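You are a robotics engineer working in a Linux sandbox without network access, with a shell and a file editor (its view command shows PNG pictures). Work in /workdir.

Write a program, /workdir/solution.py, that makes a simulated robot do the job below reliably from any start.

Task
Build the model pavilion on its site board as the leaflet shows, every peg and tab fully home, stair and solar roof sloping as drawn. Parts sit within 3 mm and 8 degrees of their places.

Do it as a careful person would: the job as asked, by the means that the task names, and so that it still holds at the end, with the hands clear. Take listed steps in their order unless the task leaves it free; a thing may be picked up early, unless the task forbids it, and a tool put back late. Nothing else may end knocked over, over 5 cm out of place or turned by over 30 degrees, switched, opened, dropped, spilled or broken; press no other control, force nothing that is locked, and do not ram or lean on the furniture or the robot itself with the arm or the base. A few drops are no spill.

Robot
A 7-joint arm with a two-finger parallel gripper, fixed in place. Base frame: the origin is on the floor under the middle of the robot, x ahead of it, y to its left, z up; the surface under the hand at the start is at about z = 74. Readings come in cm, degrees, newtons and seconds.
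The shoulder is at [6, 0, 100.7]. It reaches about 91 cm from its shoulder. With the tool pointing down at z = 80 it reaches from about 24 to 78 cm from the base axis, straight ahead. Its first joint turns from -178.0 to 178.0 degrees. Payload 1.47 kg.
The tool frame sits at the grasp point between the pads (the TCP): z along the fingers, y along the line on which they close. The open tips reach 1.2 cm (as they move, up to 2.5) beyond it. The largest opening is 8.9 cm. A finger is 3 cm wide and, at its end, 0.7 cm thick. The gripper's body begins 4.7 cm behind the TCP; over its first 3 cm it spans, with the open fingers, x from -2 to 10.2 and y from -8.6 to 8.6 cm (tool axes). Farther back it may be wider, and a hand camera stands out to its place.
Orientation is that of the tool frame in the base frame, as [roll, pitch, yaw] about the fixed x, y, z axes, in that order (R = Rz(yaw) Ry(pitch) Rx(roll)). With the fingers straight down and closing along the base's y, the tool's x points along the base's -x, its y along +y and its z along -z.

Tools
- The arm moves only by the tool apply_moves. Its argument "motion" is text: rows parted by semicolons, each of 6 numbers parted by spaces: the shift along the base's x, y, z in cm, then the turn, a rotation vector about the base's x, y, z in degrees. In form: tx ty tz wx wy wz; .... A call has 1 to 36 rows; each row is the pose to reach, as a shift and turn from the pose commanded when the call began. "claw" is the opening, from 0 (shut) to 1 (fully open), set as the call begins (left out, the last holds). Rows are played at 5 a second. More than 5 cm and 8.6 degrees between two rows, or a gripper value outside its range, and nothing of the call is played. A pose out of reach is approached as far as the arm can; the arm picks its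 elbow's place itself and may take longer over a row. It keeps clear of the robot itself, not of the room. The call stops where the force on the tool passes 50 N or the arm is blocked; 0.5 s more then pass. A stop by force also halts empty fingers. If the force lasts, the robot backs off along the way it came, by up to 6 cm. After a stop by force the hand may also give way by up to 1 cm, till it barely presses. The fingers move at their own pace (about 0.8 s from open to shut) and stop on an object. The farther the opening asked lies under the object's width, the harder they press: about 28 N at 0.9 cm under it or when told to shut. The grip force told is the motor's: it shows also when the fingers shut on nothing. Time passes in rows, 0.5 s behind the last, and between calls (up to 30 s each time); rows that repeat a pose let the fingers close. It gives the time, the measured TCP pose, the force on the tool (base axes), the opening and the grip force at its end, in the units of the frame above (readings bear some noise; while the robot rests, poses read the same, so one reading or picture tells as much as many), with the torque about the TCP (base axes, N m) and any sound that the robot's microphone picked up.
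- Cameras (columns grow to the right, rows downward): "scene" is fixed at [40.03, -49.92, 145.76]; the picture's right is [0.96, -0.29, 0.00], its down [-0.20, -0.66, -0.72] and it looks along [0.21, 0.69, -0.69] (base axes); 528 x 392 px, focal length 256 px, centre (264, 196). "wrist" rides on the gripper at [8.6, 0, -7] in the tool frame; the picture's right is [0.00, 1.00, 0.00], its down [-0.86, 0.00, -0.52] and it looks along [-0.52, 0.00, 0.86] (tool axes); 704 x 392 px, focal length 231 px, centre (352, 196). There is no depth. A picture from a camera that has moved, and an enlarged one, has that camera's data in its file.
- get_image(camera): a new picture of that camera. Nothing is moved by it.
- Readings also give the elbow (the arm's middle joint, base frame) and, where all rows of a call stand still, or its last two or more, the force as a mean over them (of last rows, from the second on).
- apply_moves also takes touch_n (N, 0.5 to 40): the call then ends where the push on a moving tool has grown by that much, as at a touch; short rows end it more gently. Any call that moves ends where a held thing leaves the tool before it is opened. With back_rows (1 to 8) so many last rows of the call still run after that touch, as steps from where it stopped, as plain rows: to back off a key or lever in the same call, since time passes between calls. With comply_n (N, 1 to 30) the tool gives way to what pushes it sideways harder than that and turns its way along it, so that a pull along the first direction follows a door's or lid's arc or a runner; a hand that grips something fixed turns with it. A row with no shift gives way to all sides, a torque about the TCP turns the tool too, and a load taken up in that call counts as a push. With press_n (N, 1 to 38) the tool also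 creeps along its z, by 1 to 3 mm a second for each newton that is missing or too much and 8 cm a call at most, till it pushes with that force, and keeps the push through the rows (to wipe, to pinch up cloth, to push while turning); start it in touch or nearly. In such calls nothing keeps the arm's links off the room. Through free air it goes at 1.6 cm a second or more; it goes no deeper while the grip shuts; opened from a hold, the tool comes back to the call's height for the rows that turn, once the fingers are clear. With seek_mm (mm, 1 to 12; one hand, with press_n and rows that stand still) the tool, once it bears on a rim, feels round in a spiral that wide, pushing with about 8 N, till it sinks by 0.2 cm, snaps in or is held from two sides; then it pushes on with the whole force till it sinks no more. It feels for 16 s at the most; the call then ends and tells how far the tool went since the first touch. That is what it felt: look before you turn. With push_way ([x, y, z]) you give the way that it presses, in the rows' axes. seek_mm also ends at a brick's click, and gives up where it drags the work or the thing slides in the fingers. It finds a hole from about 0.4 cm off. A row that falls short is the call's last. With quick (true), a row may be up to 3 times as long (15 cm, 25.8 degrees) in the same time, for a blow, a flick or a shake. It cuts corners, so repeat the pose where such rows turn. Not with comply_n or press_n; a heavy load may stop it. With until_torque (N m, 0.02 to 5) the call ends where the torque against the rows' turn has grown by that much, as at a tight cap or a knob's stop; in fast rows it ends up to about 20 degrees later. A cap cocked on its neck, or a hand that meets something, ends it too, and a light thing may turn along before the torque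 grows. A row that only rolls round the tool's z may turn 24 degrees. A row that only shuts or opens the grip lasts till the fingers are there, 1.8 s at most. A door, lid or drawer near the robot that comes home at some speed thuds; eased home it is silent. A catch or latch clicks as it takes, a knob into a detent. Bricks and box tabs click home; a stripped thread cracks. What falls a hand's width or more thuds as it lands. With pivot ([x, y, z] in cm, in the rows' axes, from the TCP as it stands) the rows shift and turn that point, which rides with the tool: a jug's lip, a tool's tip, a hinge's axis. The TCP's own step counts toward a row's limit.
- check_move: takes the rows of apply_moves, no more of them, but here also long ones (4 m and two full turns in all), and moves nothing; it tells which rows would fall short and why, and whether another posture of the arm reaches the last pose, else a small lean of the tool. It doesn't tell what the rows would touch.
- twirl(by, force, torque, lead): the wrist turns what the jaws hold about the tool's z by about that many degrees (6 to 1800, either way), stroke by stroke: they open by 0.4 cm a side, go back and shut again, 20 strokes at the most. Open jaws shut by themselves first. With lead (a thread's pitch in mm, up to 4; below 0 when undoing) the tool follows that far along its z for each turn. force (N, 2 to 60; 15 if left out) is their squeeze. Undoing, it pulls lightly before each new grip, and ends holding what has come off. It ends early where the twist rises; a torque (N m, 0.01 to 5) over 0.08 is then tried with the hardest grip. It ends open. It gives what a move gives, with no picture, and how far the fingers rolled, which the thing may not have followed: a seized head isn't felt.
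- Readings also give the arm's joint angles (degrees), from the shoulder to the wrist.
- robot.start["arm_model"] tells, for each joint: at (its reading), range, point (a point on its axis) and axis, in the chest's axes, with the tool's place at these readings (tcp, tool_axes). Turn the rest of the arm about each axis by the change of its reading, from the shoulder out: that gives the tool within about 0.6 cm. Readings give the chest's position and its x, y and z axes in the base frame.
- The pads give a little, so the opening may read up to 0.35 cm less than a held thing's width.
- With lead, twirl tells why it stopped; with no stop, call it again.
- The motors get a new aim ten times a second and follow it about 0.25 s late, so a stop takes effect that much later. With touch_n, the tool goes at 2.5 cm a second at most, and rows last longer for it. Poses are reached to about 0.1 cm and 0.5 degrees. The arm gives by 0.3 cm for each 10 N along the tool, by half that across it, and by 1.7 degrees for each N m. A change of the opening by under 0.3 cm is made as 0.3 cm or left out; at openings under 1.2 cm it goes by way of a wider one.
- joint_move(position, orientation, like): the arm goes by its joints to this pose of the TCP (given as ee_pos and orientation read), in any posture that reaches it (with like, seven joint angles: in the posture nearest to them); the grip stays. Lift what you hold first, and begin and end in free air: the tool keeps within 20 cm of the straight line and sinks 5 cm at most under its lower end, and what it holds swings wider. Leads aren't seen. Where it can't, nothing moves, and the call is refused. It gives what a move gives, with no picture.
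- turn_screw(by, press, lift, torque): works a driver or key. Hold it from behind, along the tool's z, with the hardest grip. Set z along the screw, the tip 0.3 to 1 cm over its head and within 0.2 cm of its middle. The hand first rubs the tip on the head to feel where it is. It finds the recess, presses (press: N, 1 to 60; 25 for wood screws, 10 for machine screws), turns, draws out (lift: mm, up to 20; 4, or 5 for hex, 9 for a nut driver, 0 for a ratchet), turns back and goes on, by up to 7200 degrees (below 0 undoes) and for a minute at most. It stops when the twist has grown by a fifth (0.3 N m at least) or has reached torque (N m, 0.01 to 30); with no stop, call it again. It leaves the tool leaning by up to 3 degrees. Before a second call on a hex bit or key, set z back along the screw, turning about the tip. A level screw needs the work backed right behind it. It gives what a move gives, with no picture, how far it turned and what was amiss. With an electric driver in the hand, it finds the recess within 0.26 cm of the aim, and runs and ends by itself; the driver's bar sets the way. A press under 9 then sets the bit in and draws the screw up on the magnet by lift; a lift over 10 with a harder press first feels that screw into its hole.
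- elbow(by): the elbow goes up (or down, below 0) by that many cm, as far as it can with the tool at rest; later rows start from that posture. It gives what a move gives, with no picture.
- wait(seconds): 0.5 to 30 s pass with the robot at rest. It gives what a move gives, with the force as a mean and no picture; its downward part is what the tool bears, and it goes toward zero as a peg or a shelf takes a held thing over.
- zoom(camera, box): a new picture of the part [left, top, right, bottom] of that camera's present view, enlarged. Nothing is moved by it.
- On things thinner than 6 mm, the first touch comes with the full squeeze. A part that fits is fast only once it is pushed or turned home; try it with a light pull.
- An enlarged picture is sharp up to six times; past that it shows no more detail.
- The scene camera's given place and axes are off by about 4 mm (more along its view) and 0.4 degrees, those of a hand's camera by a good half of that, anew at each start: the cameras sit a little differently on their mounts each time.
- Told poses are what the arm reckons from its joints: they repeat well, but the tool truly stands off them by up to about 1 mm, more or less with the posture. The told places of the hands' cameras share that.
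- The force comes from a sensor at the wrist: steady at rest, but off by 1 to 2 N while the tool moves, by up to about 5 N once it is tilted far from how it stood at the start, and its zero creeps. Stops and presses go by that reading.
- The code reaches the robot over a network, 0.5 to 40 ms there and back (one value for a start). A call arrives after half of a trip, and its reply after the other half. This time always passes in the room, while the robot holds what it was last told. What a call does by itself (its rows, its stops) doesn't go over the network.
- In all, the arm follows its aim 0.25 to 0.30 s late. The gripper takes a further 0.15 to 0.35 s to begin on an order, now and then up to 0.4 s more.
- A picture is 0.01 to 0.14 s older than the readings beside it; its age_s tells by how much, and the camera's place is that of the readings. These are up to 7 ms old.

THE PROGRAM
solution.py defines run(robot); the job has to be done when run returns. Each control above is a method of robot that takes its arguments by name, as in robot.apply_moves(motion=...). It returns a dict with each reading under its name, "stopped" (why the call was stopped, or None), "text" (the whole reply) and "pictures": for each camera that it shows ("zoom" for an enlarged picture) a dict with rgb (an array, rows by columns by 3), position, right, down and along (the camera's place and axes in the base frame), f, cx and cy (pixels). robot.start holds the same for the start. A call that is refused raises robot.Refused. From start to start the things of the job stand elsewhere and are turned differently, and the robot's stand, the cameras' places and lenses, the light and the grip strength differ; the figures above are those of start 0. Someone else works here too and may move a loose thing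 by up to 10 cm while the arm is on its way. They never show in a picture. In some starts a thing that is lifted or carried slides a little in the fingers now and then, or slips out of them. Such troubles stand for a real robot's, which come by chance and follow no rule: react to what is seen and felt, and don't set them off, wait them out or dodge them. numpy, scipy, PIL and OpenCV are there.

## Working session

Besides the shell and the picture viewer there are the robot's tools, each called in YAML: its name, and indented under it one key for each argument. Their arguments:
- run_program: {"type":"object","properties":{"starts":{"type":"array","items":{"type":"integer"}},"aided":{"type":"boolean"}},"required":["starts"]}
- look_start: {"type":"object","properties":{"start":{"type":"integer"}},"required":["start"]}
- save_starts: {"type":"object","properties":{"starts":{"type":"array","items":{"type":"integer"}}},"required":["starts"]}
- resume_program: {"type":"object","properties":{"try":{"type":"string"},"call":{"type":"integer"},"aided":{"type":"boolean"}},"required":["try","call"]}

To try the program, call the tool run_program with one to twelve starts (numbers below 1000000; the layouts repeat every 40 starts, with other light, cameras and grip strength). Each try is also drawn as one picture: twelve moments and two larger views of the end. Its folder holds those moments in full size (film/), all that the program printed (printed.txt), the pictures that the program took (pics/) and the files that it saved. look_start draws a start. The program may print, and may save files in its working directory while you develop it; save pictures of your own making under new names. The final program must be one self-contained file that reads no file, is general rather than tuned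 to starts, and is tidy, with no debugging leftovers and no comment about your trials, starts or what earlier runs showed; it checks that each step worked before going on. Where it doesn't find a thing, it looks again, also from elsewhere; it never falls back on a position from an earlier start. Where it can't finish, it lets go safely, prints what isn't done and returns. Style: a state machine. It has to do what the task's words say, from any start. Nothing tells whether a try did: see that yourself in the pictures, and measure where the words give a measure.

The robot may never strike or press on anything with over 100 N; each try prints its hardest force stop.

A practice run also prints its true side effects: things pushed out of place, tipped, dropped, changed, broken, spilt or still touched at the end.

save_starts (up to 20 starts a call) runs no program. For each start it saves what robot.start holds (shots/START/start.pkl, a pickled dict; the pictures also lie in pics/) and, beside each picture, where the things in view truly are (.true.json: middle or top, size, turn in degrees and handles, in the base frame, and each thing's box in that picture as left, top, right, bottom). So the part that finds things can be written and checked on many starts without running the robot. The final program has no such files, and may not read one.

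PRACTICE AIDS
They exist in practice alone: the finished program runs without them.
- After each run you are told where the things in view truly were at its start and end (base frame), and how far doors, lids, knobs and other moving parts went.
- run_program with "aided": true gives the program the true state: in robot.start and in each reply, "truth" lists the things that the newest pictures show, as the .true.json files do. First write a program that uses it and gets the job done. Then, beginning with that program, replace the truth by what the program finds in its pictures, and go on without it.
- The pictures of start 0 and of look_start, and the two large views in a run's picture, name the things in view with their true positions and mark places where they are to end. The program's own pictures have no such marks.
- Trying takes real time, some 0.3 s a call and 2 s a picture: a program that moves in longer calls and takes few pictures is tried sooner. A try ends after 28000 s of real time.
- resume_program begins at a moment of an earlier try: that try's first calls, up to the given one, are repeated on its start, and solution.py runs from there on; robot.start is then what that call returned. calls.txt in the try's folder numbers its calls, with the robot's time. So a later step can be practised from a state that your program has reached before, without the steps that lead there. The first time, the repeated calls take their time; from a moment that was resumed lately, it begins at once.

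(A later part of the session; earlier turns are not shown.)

```bash
cd /workdir && cat src/0_head.py src/b_kit.py
```

```text
"""Builds the model pavilion of the leaflet on its site board.

Every part is a solid model that is found by its colour and measured by fitting its edges in pictures
of the hand's camera. A state machine then takes the parts in the leaflet's order: look, plan a grasp
that also suits the seat, pick, measure the part in the fingers, measure the seat, insert by touch,
let go and check. Lengths are in cm, angles in degrees unless said otherwise.
"""
import itertools
from collections import Counter
from dataclasses import dataclass
from functools import cached_property, lru_cache, reduce

import cv2
import numpy as np
from scipy.ndimage import gaussian_filter1d, maximum_filter1d
from scipy.optimize import least_squares
from scipy.spatial import ConvexHull
from scipy.spatial.distance import cdist
from scipy.spatial.transform import Rotation


# ---------------------------------------------------------------- the kit
PEG = 0.55      # length of pegs and tabs
LEAD = 0.12     # their chamfer
STOREY = 4.4
SLAB = 0.6
RACK_TOP = 1.0
BOARD_TOP = 1.8
COLUMNS = [(x, y) for y in (4.0, -4.0) for x in (-6.4, 6.4)]
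WALLS = [(1.8, 4.0), (-1.8, -4.0)]
TREES = [(13.5, -7.0), (-6.0, -8.5), (5.0, -8.5)]
STAIR = (8.95, 1.2)
DOME_X, SOLAR_X, RING_TOP, DOME_TOP = -2.0, 3.5, 1.8, 2.45


def peg(r=0.35, z=0.0, way=-1, length=PEG):
    return lathe([(r, z), (r, z + way * (length - LEAD)), (r - LEAD, z + way * length)])


def tab(w, h, z=0.0, way=-1):
    return np.vstack([rectangle(w, h, z), rectangle(w, h, z + way * (PEG - LEAD)),
                      rectangle(w - 2 * LEAD, h - 2 * LEAD, z + way * PEG)])


def hole(x, y, z=0.0):
    return 'hole', circle(0.39, z, x, y, 14), Z


def slot(w, h, x, y, z=0.0):
    return 'hole', rectangle(w + 0.09, h + 0.09, z, x, y), Z


def doors(z):
    return [('dark', upright_patch(1.24, z + 0.1, z + 2.86, side * 1.32), side * Y) for side in (1, -1)]


def solar_shape():
    slope = 0.8 / 3.6
    wedge = box(2.4, 3.6, (0, 1))
    wedge[:, 2] *= 1.3 + slope * wedge[:, 1]
    cells = [rectangle(2.12, 0.98, 1.335, 0, y) for y in (-1.09, 0, 1.09)]
    marks = [('blue', cell + np.outer(slope * cell[:, 1], Z), unit([0, -slope, 1])) for cell in cells]
    return Shape([('white', wedge), ('white', tab(1.0, 2.0))], marks, 0.1)


def end_wall_shape():
    window = circle(1.1, 0, n=24)[:, [2, 0, 1]] + [0, 0, STOREY / 2]
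    solids = [box(0.6, 5.6, (0, STOREY)), tab(0.6, 2.8), tab(0.6, 2.8, STOREY, 1)]
    return Shape([('yellow', s) for s in solids], [('hole', window + side * 0.3 * X, side * X) for side in (1, -1)], 0.1)


def board_shape():
    paving = [(-10.19, -6.19), (0.3, -6.19), (0.3, -10.69), (2.7, -10.69), (2.7, -6.19), (10.19, -6.19),
              (10.19, 6.19), (-10.19, 6.19)]
    marks = [('cream', np.c_[paving, np.zeros(8)], Z), slot(1.6, 1.6, 0, 0), slot(1.0, 2.8, *STAIR)]
    marks += [hole(*p) for p in COLUMNS + TREES] + [slot(2.8, 0.6, *p) for p in WALLS]
    return Shape([('green', box((-10.49, 15.49), (-10.69, 7.69), (-0.6, 0))),
                  ('brown', box((-10.9, 15.9), (-11.1, 8.1), (-BOARD_TOP, -0.6)))], marks, 0.4)


def floor_shape():
    marks = [hole(*p, SLAB) for p in COLUMNS] + doors(SLAB)
    marks += [slot(0.6, 2.8, x, 0, SLAB) for x in (6.4, -6.4)] + [slot(4.0, 0.6, 0, y, SLAB) for y in (4, -4)]
    return Shape([('white', box(15.6, 10.4, (0, SLAB))), ('grey', bevelled(2.6, 2.6, (0.5, 4.98), 0.08))], marks, 0.25)


def roof_shape():
    ring = lathe([(2.3, SLAB), (2.3, RING_TOP - 0.06), (2.24, RING_TOP)], DOME_X)
    marks = [('grey', circle(1.74, RING_TOP, DOME_X), Z), slot(1.0, 2.0, SOLAR_X, 0, SLAB)]
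    marks += [slot(0.6, 2.8, x, 0, SLAB) for x in (6.4, -6.4)]
    return Shape([('grey', box(15.6, 10.4, (0, SLAB))), ('white', ring)], marks, 0.25)


def rack_shape(marks):
    return Shape([('dark', box(21, 16, (-RACK_TOP, 0)))], marks, 0.4)


def tree_shape(crown):
    return Shape([('green', lathe(crown)), ('brown', lathe([(0.6, 0), (0.6, crown[0][1])])), ('brown', peg())],
                 spacing=0.1)


@dataclass(eq=False)
class Kind:
    """A kind of thing. Its frame is that of the finished model, at the face that it sits on.

    turns: how many turns about z leave it the same (0: round); flips: whether it is the same upside down.
    grips: an axis, a box whose two faces across that axis suit the pads, and how much less that grip is liked.
    mimics: poses in its own frame in which its outline is nearly the same.
    """
    name: str
    shape: Shape
    colour: str
    turns: int = 1
    grips: tuple = ()
    flips: bool = False
    mimics: tuple = ()

    @cached_property
    def symmetries(self):
        """The poses in its own frame that leave it the same; for a round thing, one in every 15 degrees."""
        n = self.turns or 24
        turns = [level(0, 0, 0, 360 * i / n) for i in range(n)]
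        return np.array(turns + [T @ half_turn(Z * STOREY / 2, X) for T in turns if self.flips])

    @cached_property
    def lookalikes(self):
        """The poses in its own frame in which it may be mistaken: its mimics, and those that leave its main body the same."""
        (low, high), poses = self.shape.blocks[0], [np.eye(4)]
        if self.turns and self.shape.solids[0].hull.volume > 0.5 * sum(s.hull.volume for s in self.shape.solids):
            for R in Rotation.create_group('O').as_matrix():
                T = pose((low + high) / 2, R) @ pose(-(low + high) / 2)
                if np.allclose(np.abs(R @ (high - low)), high - low, 0.15) and all(apart(self, T, P)[1] > 10 for P in poses):
                    poses.append(T)
        return poses[1:] + list(self.mimics)

    @cached_property
    def rests(self):
        """The unlike ways in which it can lie on a flat top, upright first: the rotation and the tipping angle."""
        found = []
        for down, tipping in sorted(self.shape.footings(), key=lambda f: (f[0][2] > -0.999, -f[1])):
            if not self.turns:
                down = np.array([np.hypot(*down[:2]), 0, down[2]])
            alike = [S[:3, :3] @ down for S in self.symmetries]
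            if tipping > 3 and all(angle_between(a, known) > 12 for a in alike for known, _ in found):
                found.append((down, tipping))
        return [(swung(down, -Z), tipping) for down, tipping in found]

    def resting(self, R, x, y, ground):
        """Its pose when it rests on the ground with that rotation and its middle over x, y."""
        middle = R @ self.shape.middle
        return pose((x - middle[0], y - middle[1], ground - (self.shape.points @ R[2]).min()), R)

    def settled(self, down):
        """The way in its own frame that points down in the end if it is let go on the ground with that way down."""
        arms = self.shape.points - self.shape.centre
        for _ in range(150):
            arm = arms[np.argmax(arms @ down)]
            down = unit(down - 0.015 * unit(arm - (arm @ down) * down))
        return down

    def tipped(self, R, toward):
        """The rest R tipped toward another rotation, well short of where it would no longer fall back."""
        down, other = -R[2], max((-toward[2] @ S[:3, :3] for S in self.symmetries), key=lambda way: -R[2] @ way)
        axis, angles = rotvec(swung(down, other)), range(0, int(angle_between(down, other)), 2)
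        safe = itertools.takewhile(lambda a: angle_between(self.settled(turn(axis, a) @ down), down) < 15, angles)
        return R @ turn(axis, -0.82 * max(safe, default=0))


def aligned(kind, T, to):
    """Of the poses that are the same as T for this kind, the one nearest to the other pose."""
    T = max(T @ kind.symmetries, key=lambda P: np.trace(P[:3, :3].T @ to[:3, :3]))
    return T if kind.turns else pose(T[:3, 3], swung(to[:3, 2], T[:3, 2]) @ to[:3, :3])


def apart(kind, T, other):
    """How far two poses of a kind differ: its middle in cm and its turn in degrees."""
    T = aligned(kind, T, other)
    return (np.linalg.norm(apply(T, kind.shape.middle) - apply(other, kind.shape.middle)),
            np.degrees(np.linalg.norm(offset(T, other)[3:])))


CORE = Kind('lift core', Shape([('grey', bevelled(2.6, 2.6, (0, 4.38), 0.08)), ('grey', tab(1.6, 1.6))], doors(0), 0.1),
            'grey', 2, [(0, box(2.6, 2.4, (0.2, 4.3)), 0), (1, box(2.4, 2.6, (0.2, 4.3)), 0), (2, box(1.3, 1.3, (-PEG, 4.38)), 1)])
WALL = Kind('orange wall', Shape([('orange', bevelled(4.81, 0.6, (0, 4.37), 0.05)), ('orange', tab(2.8, 0.6))], (), 0.1),
            'orange', 2, [(1, box(4.6, 0.6, (0.1, 4.3)), 0.8), (0, box(4.8, 0.5, (0.1, 4.3)), 0),
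                          (2, box(2.5, 0.4, (-PEG, 4.37)), 1)])
COLUMN = Kind('column', Shape([('pale', lathe([(0.6, 0), (0.6, STOREY)])), ('white', peg()),
                               ('white', peg(z=STOREY, way=1))], spacing=0.1),
              'white', 0, [(1, box(0, 1.2, (0, STOREY)), 0), (2, box(0.3, 0.3, (-PEG, STOREY + PEG)), 1)], True)
FLOOR = Kind('upper floor', floor_shape(), 'white', 2, [(0, box(2.6, 2.4, (1, 4.9)), 0), (1, box(2.4, 2.6, (1, 4.9)), 0)])
END_WALL = Kind('yellow end wall', end_wall_shape(), 'yellow', 2,
                [(0, box(0.6, 5.4, (0, STOREY)), 0.8), (1, box(0.6, 5.6, (0, STOREY)), 0),
                 (2, box(0.4, 2.5, (-PEG, STOREY + PEG)), 1)], True)
SCREEN = Kind('window screen', Shape([('teal', box(9.0, 0.6, (0, 4.32))), ('teal', tab(4.0, 0.6))], (), 0.12), 'teal', 2,
              [(1, box(8.8, 0.6, (0.2, 4.3)), 0), (2, box(3.7, 0.6, (-PEG, 4.32)), 0.4)]
              + [(2, box(end, 0.6, (0, 4.32)), 0.4) for end in ((3.6, 4.5), (-4.5, -3.6))])
ROOF = Kind('roof', roof_shape(), 'grey', 1, [(0, box(4.6, 0, (SLAB, RING_TOP)) + DOME_X * X, 0),
                                              (1, box(0, 4.6, (SLAB, RING_TOP)) + DOME_X * X, 0.4)])
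SOLAR = Kind('solar roof', solar_shape(), 'blue', 1, [(0, box(2.4, 3.4, (0, 1.2)), 0), (1, box(2.2, 3.6, (0, 0.9)), 0.2)])
DOME = Kind('dome', Shape([('blue', lathe([(2.3, 0), (2.3, 0.85), (2.06, 1.43), (1.48, 2.12), (0.39, DOME_TOP)])),
                           ('blue', peg(1.7, length=0.64))], [hole(0, 0, DOME_TOP + 0.01)]),
            'blue', 0, [(1, box(0, 4.6, (0, 0.85)), 0)])
LANTERN = Kind('lantern', Shape([('gold', lathe([(0.65, 0), (0.65, 1.2)])), ('gold', lathe([(0.75, 1.2), (0.1, 1.9)])),
                                 ('gold', peg())], spacing=0.06), 'gold', 0, [(1, box(0, 1.5, (0.3, 1.3)), 0)])
TREADS = [box(1.78, (-2.8 + 0.7 * i, 2.8), (0.624 * i, 0.624 * (i + 1))) for i in range(8)]
STAIRS = Kind('stair', Shape([('red', s) for s in TREADS + [tab(1.0, 2.8)]], spacing=0.1), 'red', 1,
              [(1, TREADS[i], 0.15 * abs(i - 5)) for i in (3, 4, 5, 6)] + [(0, box(1.78, (0.7, 2.7), (0.2, 3.7)), 0.2)]
              + [(2, box(1.0, (0, 0.7), (-PEG, 3.12)), 1), (2, box(1.78, (2.1, 2.8), (0, 4.99)), 1)],
              mimics=[half_turn((0, 2.8, 0), Z - Y), half_turn((0, -0.35, 2.81), (0, -0.624, 0.7))])
ROUND_TREE = Kind('round tree', tree_shape([(1.18, 2.0), (1.48, 2.75), (1.5, 3.68), (1.1, 4.62), (0.05, 5.0)]),
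                  'green', 0, [(1, box(0, 3.0, (2.6, 3.7)), 0)])
POINTED_TREE = Kind('pointed tree', tree_shape([(1.2, 1.58), (1.2, 2.52), (0.82, 4.09), (0.1, 6.4)]),
                    'green', 0, [(1, box(0, 2.4, (1.5, 2.6)), 0)])
BOARD = Kind('site board', board_shape(), 'green')
SHEET_UP = turn(X, -27.5) @ Z
LEAFLET = Kind('leaflet', Shape([('paper', np.vstack([box(42, (0, 17), (0, 0.05)), box(42, 0.1, 0.1) + 29.7 * SHEET_UP]))],
                                spacing=1.0), 'paper')
RACK_A = Kind('rack of walls and columns',
              rack_shape([hole(x, 5.2) for x in (-7.6, -2.75, 2.15)] + [hole(x, -5.5) for x in (-7.5, -2.5, 2.5, 7.5)]
                         + [slot(1.6, 1.6, 7.0, 5.1), slot(2.8, 0.6, -6.5, 0), slot(2.8, 0.6, 0.7, 0)]), 'dark')
RACK_B = Kind('rack of screens and end walls',
              rack_shape([slot(1.0, 2.8, 1.5, 3.5), slot(1.0, 2.0, 7.0, 3.5), hole(6.0, -4.5)]
                         + [slot(0.6, 2.8, x, 3.5) for x in (-7.9, -3.4)] + [slot(4.0, 0.6, -4.5, y) for y in (-2.2, -6.2)]), 'dark')
SLABS = (FLOOR, ROOF)
FLAT_KINDS = (BOARD, RACK_A, RACK_B) + SLABS
RACKED = {RACK_A: [(WALL, -6.5, 0.0), (WALL, 0.7, 0.0)] + [(COLUMN, x, -5.5) for x in (-7.5, -2.5, 2.5, 7.5)],
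          RACK_B: [(END_WALL, -7.9, 3.5), (END_WALL, -3.4, 3.5), (SCREEN, -4.5, -2.2), (SCREEN, -4.5, -6.2)]}
FLOOR_Z, ROOF_Z = STOREY, 2 * STOREY + SLAB
LEAFLET_STEPS = (       # each part, what it sits on, and its place in the board's frame
    [(CORE, BOARD, level(0, 0, 0))]
    + [(WALL, BOARD, level(x, y, 0)) for x, y in WALLS]
    + [(COLUMN, BOARD, level(x, y, 0)) for x, y in COLUMNS]
    + [(FLOOR, BOARD, level(0, 0, FLOOR_Z))]
    + [(END_WALL, FLOOR, level(x, 0, FLOOR_Z + SLAB)) for x in (-6.4, 6.4)]
    + [(SCREEN, FLOOR, level(0, y, FLOOR_Z + SLAB)) for y in (4, -4)]
    + [(ROOF, FLOOR, level(0, 0, ROOF_Z)),
       (DOME, ROOF, level(DOME_X, 0, ROOF_Z + RING_TOP)),
       (SOLAR, ROOF, level(SOLAR_X, 0, ROOF_Z + SLAB)),
       (LANTERN, DOME, level(DOME_X, 0, ROOF_Z + RING_TOP + DOME_TOP)),
       (STAIRS, BOARD, level(*STAIR, 0))]
    + [(kind, BOARD, level(x, y, 0)) for kind, (x, y) in zip((POINTED_TREE, ROUND_TREE, ROUND_TREE), TREES)])
```

```bash
cd /workdir && cat src/g_scene.py
```

```text
# ---------------------------------------------------------------- what is known of the table
TABLE_Z = 74.0
FLAT = np.array([0.25, 0.25, 0.15, 0.4, 0.4, 1.0])      # spread for the board, the racks and the slabs
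BUILT = np.array([0.1, 0.1, 0.1, 0.4, 0.4, 0.7])        # and for a part that is home
SEARCH_ORDER = (FLOOR, ROOF, END_WALL, SCREEN, WALL, DOME, STAIRS, ROUND_TREE, POINTED_TREE, SOLAR, CORE, LANTERN, COLUMN)


def calibrated(board, pictures):
    """The camera's pose on its mount that makes these pictures agree on the board, and the board's pose."""
    fits = [(p, fit(board, [p], [], FLAT * 2)) for p in pictures]
    seen = [(p.told, inv(p.T) @ fitted.T) for p, fitted in fits if fitted.support > 0.45 and fitted.edges > 300]

    def errors(x):
        mount, T = nudged(np.eye(4), x[:6]), nudged(board.T, x[6:])
        rows = [x[:6] / np.repeat([0.25, 0.005], 3), T[2, :2] / 0.001]
        for told, local in seen:
            rows.append(offset(told @ mount @ local, T) / np.repeat([0.002 * np.linalg.norm(local[:3, 3]), 0.003], 3))
        return np.concatenate(rows)

    x = least_squares(errors, np.zeros(12), loss='soft_l1').x
    return nudged(np.eye(4), x[:6]), nudged(board.T, x[6:])


def loaded(kind, places):
    """A rack or the board with parts at these places on it, as one kind."""
    solids = [(s.colour, s.points) for s in kind.shape.solids]
    solids += [(s.colour, apply(T, s.points)) for part, T in places for s in part.shape.solids]
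    return Kind(kind.name, Shape(solids, kind.shape.marks, 0.4), kind.colour)


class Scene:
    """The table and the things on it. built holds the parts that are home, by their step in the leaflet."""

    def __init__(self):
        self.table = self.board = self.leaflet = None
        self.racks, self.loose, self.built, self.phantoms = [], [], {}, []

    @property
    def parts(self):
        return self.loose + list(self.built.values())

    def things(self, *but):
        return [t for t in [self.board, self.leaflet] + self.racks + self.parts if t is not None and t not in but]

    def room(self, *but):
        return Room(self.table.z, self.things(*but))

    def finder(self, pictures, *but):
        return Finder(pictures, self.table, self.things(*but), self.phantoms)

    def forget(self, thing):
        self.racks, self.loose = ([t for t in group if t is not thing] for group in (self.racks, self.loose))
        self.built = {step: t for step, t in self.built.items() if t is not thing}

    def reject(self, thing):
        self.forget(thing)
        self.phantoms.append(thing)

    def doubles(self, thing, *but):
        """Whether one of its kind is known in the same place."""
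        return any(t.kind is thing.kind and np.linalg.norm(t.middle - thing.middle) < 0.5 for t in self.things(*but))

    def lacking(self):
        """The kinds of which some part isn't known."""
        return set(Counter(kind for kind, _, _ in LEAFLET_STEPS) - Counter(t.kind for t in self.parts))

    # ------------------------------------------------------------ the model
    def host(self, step):
        """The thing that the step's part sits on."""
        return next((t for t in self.built.values() if t.kind is LEAFLET_STEPS[step][1]), self.board)

    def seat(self, step):
        return self.board.T @ LEAFLET_STEPS[step][2]

    def is_home(self, thing, step):
        seat, points = self.seat(step), thing.kind.shape.points
        shift, turned = apart(thing.kind, thing.T, seat)
        proud = (apply(aligned(thing.kind, thing.T, seat), points) - apply(seat, points))[:, 2].max()
        return thing.kind is LEAFLET_STEPS[step][0] and shift < 0.4 and turned < 6 and proud < 0.28

    def tally(self):
        """Counts the loose parts that are home as built; returns the first step that is still to do, or None."""
        for step in range(len(LEAFLET_STEPS)):
            for thing in self.loose:
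                if step not in self.built and self.is_home(thing, step):
                    self.forget(thing)
                    self.built[step] = Thing(thing.kind, self.seat(step))
        return next((step for step in range(len(LEAFLET_STEPS)) if step not in self.built), None)

    def exposed(self):
        """The steps whose parts no slab has locked in, or may lie on unknown."""
        if self.lacking() & set(SLABS):
            return ()
        return range(max([s for s, t in self.built.items() if t.kind in SLABS], default=0), len(LEAFLET_STEPS))

    def removable(self):
        """The built parts that could be drawn out again as they stand."""
        hosts = [self.host(step) for step in self.built]
        return [t for step, t in self.built.items() if step in self.exposed() and t not in hosts]

    def move_board(self, T):
        self.board.T = T
        for step, thing in self.built.items():
            thing.T = self.seat(step)

    def on_board(self, thing):
        low, high = BOARD.shape.blocks[1, :, :2]
        local = apply(inv(self.board.T), thing.middle)[:2]
        return (local > low).all() and (local < high).all()

    def free_spot(self, shoulder, part):
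        """A place on the bare table with room for the hand all round, within easy reach and near the part."""
        others = self.things(part)
        grid = np.array([shoulder[:2] + r * turn(Z, a)[:2, 0] for r in range(30, 68, 3) for a in range(-120, 121, 4)])
        points = np.insert(grid, 2, 0, axis=1)
        room = np.array([self.table.inside(p) + 3 for p in grid])
        for thing in others:
            outline = cv2.convexHull(apply(thing.T, thing.kind.shape.points)[:, :2].astype(np.float32))
            room = np.minimum(room, [-cv2.pointPolygonTest(outline, (x, y), True) for x, y in grid.tolist()])
        reach = np.linalg.norm(grid - shoulder[:2], axis=1)
        away = np.linalg.norm((points - part.middle)[:, :2], axis=1)
        return grid[np.argmax(np.minimum(room, 15) - 0.12 * np.abs(reach - 48) - 0.03 * away)]

    # ------------------------------------------------------------ taking in pictures
    def find_racks(self, pictures):
        for kind, places in RACKED.items():
            places = [(part, level(x, y, 0)) for part, x, y in places if part in self.lacking()]
            if all(rack.kind is not kind for rack in self.racks):
                rack, merit = self.finder(pictures).find(loaded(kind, places))
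                if merit > LIKELY:
                    self.racks.append(Thing(kind, rack.T))
                    for part, T in places:
                        self.loose += [Thing(part, rack.T @ T)] * (part in self.lacking())

    def find_parts(self, pictures, kinds=SEARCH_ORDER):
        """Looks for those parts of these kinds that aren't known: at the seat that is next, then anywhere."""
        step = self.tally()
        due = None if step is None else Thing(LEAFLET_STEPS[step][0], self.seat(step))
        if due and due.kind in kinds and due.kind in self.lacking():
            there = self.verify(due, pictures)
            self.loose += [there] if there and there.support > 0.75 else []
        for kind in kinds:
            while kind in self.lacking():
                finder = self.finder(pictures)
                if kind in SLABS and due and kind is due.kind:      # it may lie on the pegs that are to carry it
                    finder.flats.append(Thing(kind, shifted(due.T, (PEG - SLAB) * Z)))
                thing, merit = finder.find(kind)
                if merit <= LIKELY:
                    break
                self.loose.append(thing)

    @staticmethod
    def in_view(thing, picture, others):
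        """Whether the picture shows most of the thing, or a good piece of a flat one."""
        outline = thing.kind.shape.outline(apply(inv(thing.T), picture.eye))
        share = len(Trace(thing, picture, others, 0).points) / len(outline)
        return share > (0.15 if thing.kind in FLAT_KINDS else 0.55)

    def verify(self, thing, pictures, *held):
        """The thing measured anew, None if it is gone, or a copy without edges if the pictures don't show its place."""
        others = self.things(thing) + list(held)
        pictures = [p for p in pictures if p.scale(thing.middle) > 7]
        if not any(self.in_view(thing, p, others) for p in pictures):
            return Thing(thing.kind, thing.T)
        pictures = [p for p in pictures if p.shows(apply(thing.T, thing.kind.shape.cloud)).any()]
        finder, spread = Finder(pictures, self.table, others), FLAT if thing.kind in FLAT_KINDS else STILL
        near = fit(thing, pictures, others, spread)
        if near.support < 0.75:
            far = fit(thing, pictures, others, 3.5 * spread)
            if far.support > near.support + 0.1 and (far.support > 0.8 or finder.merit(far) > LIKELY):
                return far
        return near if near.support > CLEAR or finder.merit(near) > LIKELY else None

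    def track(self, pictures, *held):
        """Measures the board anew where the pictures show it; False if it isn't where it was."""
        self.move_board(level(*self.board.T[:2, 3], self.table.z + BOARD_TOP, yaw_of(self.board.T)))
        board = self.verify(self.board, pictures, *held)
        if board is not None:
            self.move_board(board.T)
        return board is not None

    def seat_in(self, pictures, step, *held):
        """The step's seat as these pictures show it, or None if the board or its host isn't where it was."""
        host = self.host(step)
        if not self.track(pictures, *held):
            return None
        seen = host if host is self.board else fit(host, pictures, self.things() + list(held), BUILT)
        if seen.edges > 250 and seen.support < 0.5:
            return None
        agrees = seen.edges > 150 and seen.support > 0.7 and apart(host.kind, seen.T, host.T)[0] < 0.25
        return (seen.T @ inv(host.T) if agrees else np.eye(4)) @ self.seat(step)

    def review_built(self, pictures):
        """Takes the built parts that the pictures show out of place for loose; forgets and returns those that seem gone."""
        gone = []
        for step in sorted(self.built, reverse=True):
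            thing = self.built[step]
            seen = self.verify(thing, pictures) if step in self.exposed() else Thing(thing.kind, thing.T)
            if seen and seen.edges:
                seen = self.finder(pictures, thing).likeliest(seen, 6.0)
            if seen and not self.is_home(seen, step):
                self.forget(thing)
                self.loose.append(seen)
            elif not seen and (thing.kind not in SLABS or fit(thing, pictures, self.things(), FLAT).support < 0.3):
                self.forget(thing)
                gone.append(thing)
        return gone

    def review(self, pictures):
        """Measures anew the racks and loose parts that the pictures show; forgets and returns those that seem gone."""
        gone = []
        for thing in self.racks + self.loose:
            seen = self.verify(thing, pictures)
            if seen is None or self.doubles(seen, thing):
                self.forget(thing)
                gone.append(thing)
            elif thing.support < seen.support or apart(thing.kind, thing.T, seen.T)[0] > 0.4:
                thing.T, thing.support = seen.T, seen.support
        return gone

    def find_board(self, pictures):
        """Follows the board, with what is built on it, also to a new place; tells whether it is known."""
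        if self.track(pictures):
            return True
        places = [(t.kind, inv(self.board.T) @ t.T) for t in self.built.values()]
        board, merit = self.finder(pictures, self.board, *self.built.values()).find(loaded(BOARD, places))
        if merit > LIKELY:
            self.move_board(board.T)
        return merit > LIKELY and self.track(pictures)

    def update(self, pictures):
        """Brings all that is known in line with the pictures; tells whether everything is accounted for."""
        self.find_parts(pictures, SLABS)
        tracked = self.find_board(pictures)
        gone = self.review(pictures) + (self.review_built(pictures) if tracked else [])
        self.find_racks(pictures)
        self.find_parts(pictures)
        for thing in gone:      # it may only be hidden by a part that has been found since
            seen = thing.kind in self.lacking() and self.verify(thing, pictures)
            if seen and not self.doubles(seen):
                self.loose.append(seen)
        return tracked and not self.lacking()
```

```bash
cd /workdir && cat src/h_build.py
```

```text
# ---------------------------------------------------------------- the builder
ENTRY = 0.8     # how far the peg's end stands over its hole while the two are measured
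IN_HAND = np.array([0.25, 0.06, 0.25, 1.0, 4.0, 1.0])   # spread for a part in the fingers, in the tool's frame
HOPS = sorted(((0.15 * i, 0.15 * j) for i in range(-4, 5) for j in range(-2, 3)), key=lambda h: np.hypot(h[0], 1.7 * h[1]))
OVERLOOKS = ((0, 52), (38, 52), (50, 34), (0, 32), (-50, 34), (-38, 52))    # bearing from the board's, and radius
SIDES = ((0, 25), (-70, -6), (70, -6), (-120, -6), (120, -6), (0, -8), (0, 40))  # twist and lean of views of one place


class Hand:
    """The arm with its camera and the part that it holds. H is that part's pose in the tool's frame."""

    def __init__(self, robot, scene):
        self.robot, self.scene, self.arm = robot, scene, Arm(robot)
        self.chain = self.arm.chain
        self.camera = inv(self.arm.T) @ camera_of(robot.start['pictures']['wrist'])
        self.mount, self.tint = np.eye(4), np.ones(3)
        self.kind = self.H = None

    @property
    def load(self):
        return Thing(self.kind, self.arm.T @ self.H)

    def hold(self, kind, H):
        self.kind, self.H, self.arm.held = kind, H, self.arm.opening

    def let_go(self, opening):
        self.kind, self.H, self.arm.held = None, None, 0.0
        self.arm.grip(opening)

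    def travel(self, goal, opening=None):
        """Takes the hand, and what it holds, to the goal by a clear way; tells whether it got there."""
        arm, held = self.arm, self.H is not None
        if arm.q[5] < 0 or self.chain.solve(arm.T, limited=False) is None:
            self.soar(self.vantage(self.chain.bearing(arm.T[:3, 3]), 50))
        arm.raise_elbow()
        blocks = hand_blocks(*sorted(round(w, 1) for w in (arm.opening, arm.opening if opening is None else opening)))
        path = route(self.scene.room(), self.chain, arm.T, goal, blocks, (self.H, self.kind.shape.blocks) if held else None)
        if path is None:
            return False
        step = 3.0 if held else 4.0
        rows = between(arm.T, path[0], 2.0) + [path[0]] * bool(path[0][2, 3] > arm.T[2, 3] + 0.5)
        for T, following in zip(path[1:], path[2:] + [None]):
            if following is None or len(between(rows[-1], following, step)) > 1:
                rows += between(rows[-1], T, step)
        if arm.follow(rows, opening) or not arm.at(path[-1]):
            return False
        return not arm.line(goal, 0.5 if held else 2.0, rest=1, **(dict(touch_n=5) if held else {}))

    def visit(self, T, opening=0.0):
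        """The same for a place to look from, which has to be well clear of all things."""
        return self.scene.room().gap(T, hand_blocks(0, round(opening, 1)), 3) > 2.5 and self.travel(T, opening)

    def picture(self, raw):
        return Picture(raw, self.arm.T, self.arm.opening, self.mount, self.tint)

    def balance(self, views):
        """Takes the colour cast from these views of the table, and brings them in line with all later pictures."""
        self.tint = tint_of(views)
        for picture in views:
            picture.adjust(self.mount, self.tint)
        return views

    def look(self, *things):
        """The camera's picture, and an enlarged one of these things."""
        whole = self.picture(self.robot.get_image(camera='wrist')['pictures']['wrist'])
        size = np.array(whole.size)
        uv = np.clip(whole.project(np.vstack([apply(t.T, t.kind.shape.points) for t in things])), 0, size)
        share = np.clip(((np.ptp(uv, axis=0) + 2.0 * whole.scale(things[0].middle)) / size).max(), 0.25, 0.6)
        corner = np.clip((uv.min(0) + uv.max(0) - share * size) / 2, 0, size * (1 - share))
        frame = np.r_[corner, corner + share * size].astype(int).tolist()
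        return [whole, self.picture(self.robot.zoom(camera='wrist', box=frame)['pictures']['zoom'])]

    def scan(self):
        """The camera's whole view at twice the detail."""
        whole = self.robot.get_image(camera='wrist')['pictures']['wrist']
        h, w = whole['rgb'].shape[:2]
        quarters = [self.robot.zoom(camera='wrist', box=[x, y, x + w // 2, y + h // 2])['pictures']['zoom']
                    for y in (0, h // 2) for x in (0, w // 2)]
        return self.picture(mosaic(whole, quarters))

    def facing(self, point, distance, R, high=0.25):
        """The tool's pose with that rotation that shows the point in the picture, high over the finger tips."""
        return pose(point - R @ apply(self.camera, distance * unit((0, -high, 1))), R)

    def attitude(self, point, twist=0.0, lean=28.0):
        """A rotation of the tool for looking at the point; these defaults look straight down."""
        return turn(Z, self.chain.bearing(point) + 180 + twist) @ turn(Y, lean) @ DOWN

    def look_round(self, point, distance, sides, count):
        """Views of the point from so many of the sides."""
        views = (self.scan() for side in sides if self.visit(self.facing(point, distance, self.attitude(point, *side))))
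        return list(itertools.islice(views, count))

    def look_across(self, part, tool, opening):
        """Close pictures of the part from another side than the one that the camera has in that pose of the tool."""
        upright = swung(tool[:3, 2], -Z) @ tool[:3, :3]
        twist = yaw_of(upright @ self.attitude(part.middle, 0, 0).T)
        for aside in np.copysign(70, twist) * np.array([-1, 1, 0]):
            T = self.facing(part.middle, 19, self.attitude(part.middle, twist + aside, -10))
            if not self.scene.room(part).screens((T @ self.camera)[:3, 3], part.middle) and self.visit(T, opening):
                return self.look(part)
        return []

    def vantage(self, bearing, radius):
        """The tool's pose that looks straight down on that place from high over it."""
        point = np.r_[self.chain.shoulder[:2] + radius * turn(Z, bearing)[:2, 0], TABLE_Z]
        return self.facing(point, 47, self.attitude(point), 0.0)

    def soar(self, T):
        """Goes up, then by the joints to a vantage; tells whether it got there."""
        arm, q, opening = self.arm, self.chain.solve(T), 0 if self.H is None else None
        if arm.T[2, 3] < TABLE_Z + 30:
            arm.line(shifted(arm.T, Z * (TABLE_Z + 36 - arm.T[2, 3])), opening=opening)
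        if arm.q[5] < 0:    # a wrist that has folded over can rise only with the tool leaning outward
            arm.line(pose(T[:3, 3], swung(arm.T[:3, 2], T[:3, 2]) @ arm.T[:3, :3]))
        return q is not None and arm.swing(T, q) and not arm.line(T, rest=1, opening=opening)

    def overlook(self, bearing, places):
        """Views of the table from high over these places."""
        vantages = [self.vantage(bearing + aside, radius) for aside, radius in places]
        return [self.scan() for T in vantages if self.soar(T) or self.scene.board and self.visit(T)]

    def measure_load(self, pictures):
        """Measures where the part is in the fingers; tells whether it is known. It may have slid or swung far."""
        frame = self.arm.T @ pose((0, 0, tip_of(self.arm.opening) - 0.8))
        seen = fit(self.load, pictures, self.scene.things(), IN_HAND, frame)
        if seen.support < 0.93:
            far = fit(self.load, pictures, self.scene.things(), 3 * IN_HAND, frame)
            seen = far if far.support > seen.support + 0.06 else seen
        if seen.support > 0.55:
            self.H = inv(self.arm.T) @ seen.T
        return seen.support > 0.55 or seen.edges < 60


class Builder:
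    """The state machine. Each state is a method that does one thing and returns the next state."""

    def __init__(self, robot):
        self.scene = Scene()
        self.hand = Hand(robot, self.scene)
        self.arm, self.chain = self.hand.arm, self.hand.chain
        self.views = []
        self.step = 0
        self.part = self.take = self.put = None
        self.seating = True     # whether the part goes to its seat or to a rest on the table
        self.trouble = None     # where to begin a search
        self.barred = []
        self.tries = Counter()
        self.stuck = Counter()  # how often there was no way to take a part of each kind
        self.failure = None

    def run(self):
        state = self.survey
        while state is not None:
            state = self.do(state)

    def do(self, state):
        try:
            return state()
        except Slipped:
            return self.let_down if self.arm.opening > 0.3 else self.recover
        except (self.hand.robot.Refused, ValueError, RuntimeError, cv2.error) as error:    # or a fit has broken down
            print(f'{state.__name__} failed: {error}')
            return self.after_error(state)

    def after_error(self, state):
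        """The state to go on with; a held part is put down first."""
        hopeless = self.spent('error', 3) or self.scene.board is None
        if state == self.finish:
            return None
        if self.hand.H is None:
            return self.give_up('a step kept failing') if hopeless else self.choose
        return self.recover if state == self.let_down else self.let_down if hopeless else self.set_aside

    def spent(self, what, limit):
        """Counts a try at something in this step; tells whether there were too many."""
        self.tries[what, self.step] += 1
        return self.tries[what, self.step] > limit

    def give_up(self, why):
        self.failure = why
        return self.finish

    # ------------------------------------------------------------ states: getting to know the table
    def survey(self):
        scene, hand = self.scene, self.hand
        first, views = self.chain.bearing(self.arm.T[:3, 3]), []
        for aside in np.copysign(1, first) * np.array([0, -40, 40, -80, 80]):
            views += hand.overlook(first, [(aside, 52)])
            if views:
                scene.table = Table(TABLE_Z, hand.balance(views), self.chain.shoulder[:2] - 120)
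                board, merit = scene.finder(views).find(BOARD)
                if merit > 1.1:
                    break
        else:
            return self.give_up('the site board was not found')
        scene.board = board
        self.views = hand.balance(hand.overlook(self.chain.bearing(board.middle), OVERLOOKS) or views)
        scene.board = fit(board, self.views, [], np.array([0.5, 0.5, 1.0, 0.2, 0.2, 2.0]))
        scene.table = Table(scene.board.T[2, 3] - BOARD_TOP, self.views, self.chain.shoulder[:2] - 120)
        scene.leaflet = find_leaflet(self.views, scene.table, self.chain.shoulder)
        return self.calibrate

    def calibrate(self):
        scene, hand = self.scene, self.hand
        self.views += hand.look_round(scene.board.middle, 25, ((-110, -5), (-50, -12), (0, 25), (50, -12), (110, -5)), 5)
        hand.mount, scene.board.T = calibrated(scene.board, self.views)
        scene.table.z = scene.board.T[2, 3] - BOARD_TOP
        hand.balance(self.views)
        return self.take_stock

    def take_stock(self):
        self.scene.leaflet = find_leaflet(self.views, self.scene.table, self.chain.shoulder)
        self.scene.find_racks(self.views)
        self.scene.find_parts(self.views)
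        self.views = []
        return self.search if self.scene.lacking() else self.choose

    def search(self):
        """Looks round the place of a trouble, then farther afield, till all parts are known."""
        scene, hand = self.scene, self.hand
        bearing = self.chain.bearing(scene.board.middle)
        rounds = [lambda: hand.look_round(self.trouble, 26, SIDES, 3)] * (self.trouble is not None)
        rounds += [lambda: hand.overlook(bearing, OVERLOOKS)]
        rounds += [lambda p=p: hand.look_round(p, 32, SIDES, 2) for p in scene.table.places(self.chain.shoulder)]
        for look in rounds:
            if scene.update(look()):
                break
        else:
            scene.phantoms.clear()
        self.trouble = None
        return self.choose

    # ------------------------------------------------------------ states: planning
    def choose(self):
        scene = self.scene
        self.step = scene.tally()
        if self.step is None:
            return self.inspect
        kind = LEAFLET_STEPS[self.step][0]
        if self.spent('choose', 16):
            return self.give_up(f'the {kind.name} would not go home')
        strays = [t for t in scene.loose if scene.on_board(t)]
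        parts = [t for t in strays if t.kind is not kind] or strays or [t for t in scene.loose if t.kind is kind]
        if not parts:
            return self.give_up(f'the {kind.name} was not found') if self.spent('search', 2) else self.search
        for self.part, holds in self.plans(sorted(parts, key=lambda t: abs(t.T[2, 2]) < 0.99)):
            if holds:
                self.take, self.put = holds
                self.seating = scene.is_home(Thing(self.part.kind, self.put.T), self.step)
                return self.approach
        self.part, self.trouble = parts[0], parts[0].middle
        self.stuck[self.part.kind] += 1
        if self.stuck[self.part.kind] > 9:
            return self.give_up(f'there is no way to take the {self.part.kind.name}')
        return self.search if self.stuck[self.part.kind] == 1 else self.drag

    def plans(self, parts):
        """What to move next so that one of the parts gets home or off the board, best first: a part and its holds or None."""
        scene, seat, first = self.scene, self.scene.seat(self.step), parts[0]
        if first.kind is LEAFLET_STEPS[self.step][0]:
            for part in parts:
                yield part, self.planner(part).transfer(part.kind, part.T, seat, AWKWARD)
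            for part in parts:
                yield part, self.planner(part).detour(part.kind, part.T, seat, scene.free_spot(self.chain.shoulder, part))
        else:
            for part in parts:
                yield part, self.clearing(part)
        others = scene.loose + scene.removable() * (self.stuck[first.kind] > 1)
        distances = {t: np.linalg.norm(t.middle - first.middle) for t in others if t is not first}
        near = sorted((t for t in distances if distances[t] < 12), key=distances.get)
        for other in sorted(near, key=lambda t: not self.planner(first, t).transfer(first.kind, first.T, first.T)):
            yield other, self.clearing(other)

    def planner(self, *but):
        return Planner(self.chain, self.hand.camera[:3, 3], self.scene.room(*but), self.barred)

    def clearing(self, part):
        """The holds that take a part out of the way."""
        planner = self.planner(part)
        rests = planner.rests(part.kind, self.scene.free_spot(self.chain.shoulder, part))
        return planner.cheapest(part.kind, part.T, rests)[1]

    # ------------------------------------------------------------ states: taking a part
    def approach(self):
        scene, hand, part, take = self.scene, self.hand, self.part, self.take
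        opening, pictures = take.grasp.width + take.play, []
        if take.blind or tilt_of(aligned(part.kind, part.T, np.eye(4))) > 10 or angle_between(take.tool[:3, 2], -Z) > 20:
            pictures += hand.look_across(part, take.tool, opening)
        if not hand.travel(withdrawn(take.tool, HOVER), opening):
            return self.back_off
        pictures += hand.look(part)
        seen, merit = scene.finder(pictures, part).confirm(scene.verify(part, pictures) or part)
        near = [t for t in scene.loose if t is not part and np.linalg.norm(t.middle - part.middle) < 16]
        if merit < LIKELY and seen.support < 0.8 or scene.doubles(seen, part):
            scene.reject(part)
            self.barred.append(take.tool)
        moved = any(scene.verify(t, pictures[::2]) is None for t in near) and not self.spent('neighbours', 2)
        if moved or part not in scene.parts:
            self.trouble = part.middle
            return self.search
        shift, turned = apart(part.kind, seen.T, part.T)
        part.T, take.T = seen.T, aligned(part.kind, seen.T, take.T)
        return self.choose if shift > 0.5 or turned > 8 or scene.is_home(part, self.step) else self.pick

    def pick(self):
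        arm, take = self.arm, self.take
        arm.line(withdrawn(take.tool, HOVER - 1.5), 1.0)
        touched = arm.line(take.tool, 0.5, touch_n=4) or arm.line(take.tool)
        if touched and arm.T[2, 3] > take.tool[2, 3] + 0.3:
            return self.back_off
        arm.grip(0)
        if arm.opening < 0.2:
            self.scene.reject(self.part)
            self.trouble = self.part.middle
        if not -0.45 < arm.opening - take.grasp.width < 0.3:
            arm.grip(take.grasp.width + take.play)
            return self.back_off
        error = offset(inv(arm.T) @ take.tool, np.eye(4))
        self.scene.forget(self.part)
        self.hand.hold(self.part.kind, nudged(np.eye(4), error * [1, 0, 1, 0, 1, 0]) @ inv(take.grasp.G))
        if arm.rise(LIFT, 0.4):
            return self.release
        self.step_aside(take)
        return self.carry

    def step_aside(self, hold):
        if hold.aside.any():
            self.arm.line(shifted(self.arm.aim, hold.aside), 0.4, rest=1, touch_n=5)

    def back_off(self):
        """After a failed try to take a part: up again, and rather not that way once more."""
        self.barred.append(self.take.tool)
        self.arm.line(withdrawn(self.arm.aim, HOVER), 1.0, rest=1)
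        return self.choose if self.trouble is None else self.search

    def drag(self):
        """Draws a part that can't be taken where it lies into the open, if that can be done."""
        arm, way = self.arm, self.planner(self.part).haul(self.part, self.scene.table)
        if way and self.hand.travel(shifted(way[0], 4 * Z), 0):
            if arm.line(shifted(way[0], -0.8 * Z), 0.25, touch_n=3):
                end = shifted(arm.T, way[1][:3, 3] - way[0][:3, 3])
                arm.follow([arm.T] * 5 + between(arm.T, end, 0.3) + [end], press_n=6, push_way=[0, 0, -1])
            arm.rise(5)
        (self.scene.forget if self.part.support > 0.7 else self.scene.reject)(self.part)
        return self.search

    def let_down(self):
        """Lowers a part that hangs anyhow in the fingers till it touches something."""
        self.arm.held = 0.0
        self.arm.line(shifted(self.arm.aim, (self.scene.table.z - self.arm.aim[2, 3]) * Z), 0.5, touch_n=3)
        return self.recover

    def recover(self):
        """The part has left the hand: up and away from it, and look where it lies."""
        self.trouble = np.r_[self.hand.load.middle[:2], self.scene.table.z + 3]
        self.hand.let_go(self.arm.opening + 0.8)
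        self.arm.rise(5)
        return self.search

    # ------------------------------------------------------------ states: placing a part
    def tool_for(self, up):
        """The tool's pose that has the held part that far over its goal."""
        kind, H = self.hand.kind, self.hand.H
        return shifted(aligned(kind, self.put.T, self.put.tool @ H), up * Z) @ inv(H)

    @property
    def short(self):
        """How far the held part stands over its goal."""
        return self.hand.load.middle[2] - Thing(self.hand.kind, self.tool_for(0) @ self.hand.H).middle[2]

    def carry(self):
        """Takes the part close to its goal, or, where that would hide it from the camera, high over it."""
        if self.hand.travel(shifted(self.tool_for(11 if self.put.blind else PEG + ENTRY), self.put.aside)):
            return self.align
        self.arm.rise(4)
        self.hand.measure_load(self.hand.look(self.hand.load))
        if not self.spent('carry', 1):
            return self.carry
        self.barred.append(self.put.tool)
        return self.set_aside

    def align(self):
        scene, hand, arm = self.scene, self.hand, self.arm
        for _ in range(3):
            pictures = hand.look(hand.load, Thing(hand.kind, self.tool_for(0) @ hand.H))
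            known = hand.measure_load(pictures)
            if self.seating:
                seat = scene.seat_in(pictures, self.step, hand.load)
                if seat is None or not known:
                    self.trouble = self.put.T[:3, 3]
                    self.step_aside(self.put)
                    return self.set_aside
                self.put.T = aligned(hand.kind, seat, self.put.T)
            d = offset(self.tool_for(PEG + ENTRY), arm.T)
            if np.linalg.norm(d[:2]) < 0.25 and np.linalg.norm(d[3:]) < 0.025:
                break
            arm.line(self.tool_for(PEG + ENTRY), 0.3, rest=1, touch_n=5)
        return self.insert if self.seating else self.lay_down

    def insert(self):
        """Feels for the hole: down till it touches, and if that is the rim, up, a little aside and down again."""
        arm = self.arm
        across = unit(arm.T[:3, 1] * [1, 1, 0])
        hops = [x * np.cross(Z, across) + y * across for x, y in HOPS[:(5, 13, 25)[self.tries['insert', self.step] % 3]]]
        felt, over = [], PEG + 0.25
        while hops:
            hop = hops.pop(0)
            arm.line(shifted(self.tool_for(over), hop), 0.3)
            arm.line(shifted(self.tool_for(-0.9), hop), 0.1, touch_n=9)
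            felt.append((self.short, hop))
            (lowest, best), rim = min(felt, key=lambda f: f[0]), max(short for short, _ in felt)
            if self.short < max(0.12, rim - 0.36):
                return self.release
            if rim > PEG + 0.5:     # that is no rim
                break
            if lowest < rim - 0.36 and best is not hop:
                hops.insert(0, best)
                felt = [f for f in felt if f[1] is not best]
            over = max(over, rim + 0.35)
            arm.line(shifted(arm.aim, (over - self.short) * Z), 0.3)
        self.tries['insert', self.step] += 1
        arm.line(self.tool_for(max(PEG, self.short) + ENTRY), 0.3, rest=1)
        self.step_aside(self.put)
        if self.tries['insert', self.step] % 3:
            return self.carry if self.put.blind else self.align
        self.trouble = self.put.T[:3, 3]
        return self.set_aside

    def set_aside(self):
        """Finds a rest on the table for the part as it is held."""
        hand, planner = self.hand, self.planner()
        grasp = Grasp(inv(hand.H), self.take.grasp.width, 0.0)
        rests = planner.rests(hand.kind, self.scene.free_spot(self.chain.shoulder, hand.load))
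        holds = [(risk, planner.hold(hand.kind, T, grasp)) for risk, T in rests]
        holds = [(risk + hold.cost, hold) for risk, hold in holds if hold]
        self.seating = False
        if not holds or self.spent('set aside', 6):
            return self.let_down
        self.put = min(holds, key=lambda h: h[0])[1]
        return self.carry

    def lay_down(self):
        self.arm.line(self.tool_for(0.6), 0.3, rest=1)
        self.arm.line(self.tool_for(-0.5), 0.1, touch_n=3)
        return self.release

    def release(self):
        self.part = self.hand.load
        self.hand.let_go(self.put.grasp.width + self.put.play)
        self.arm.line(withdrawn(self.arm.aim, 5), 1.0, rest=1)
        return self.check

    def check(self):
        """Looks whether the part stands where it was left; choose then counts it as built if that is its seat."""
        scene, part = self.scene, self.part
        pictures = self.hand.look(part)
        if self.seating and scene.track(pictures, part) and apart(part.kind, part.T, scene.seat(self.step))[0] < 1:
            part.T = scene.seat(self.step)
        part = scene.finder(pictures).likeliest(fit(part, pictures, scene.things(), STILL), 3.0)
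        scene.loose.append(part)
        if part.support > CLEAR and (scene.is_home(part, self.step) or not self.seating) and self.trouble is None:
            return self.choose
        self.trouble = part.middle if self.trouble is None else self.trouble
        return self.search

    # ------------------------------------------------------------ states: the end
    def inspect(self):
        """Looks the whole model over once more."""
        scene = self.scene
        scene.update(self.hand.look_round(apply(scene.board.T, (2, -2, 8)), 26, SIDES, 3))
        if scene.tally() is None or self.spent('inspect', 2):
            return self.finish
        self.trouble = scene.board.middle
        return self.search

    def finish(self):
        self.arm.rise(max(TABLE_Z + 30 - self.arm.T[2, 3], 0), ROW_SHIFT)
        left = [kind.name for step, (kind, _, _) in enumerate(LEAFLET_STEPS) if step not in self.scene.built]
        if left:
            print(f'Not done, as {self.failure or "the last look shows"}: {", ".join(left)}')
        return None


def run(robot):
    Builder(robot).run()
```

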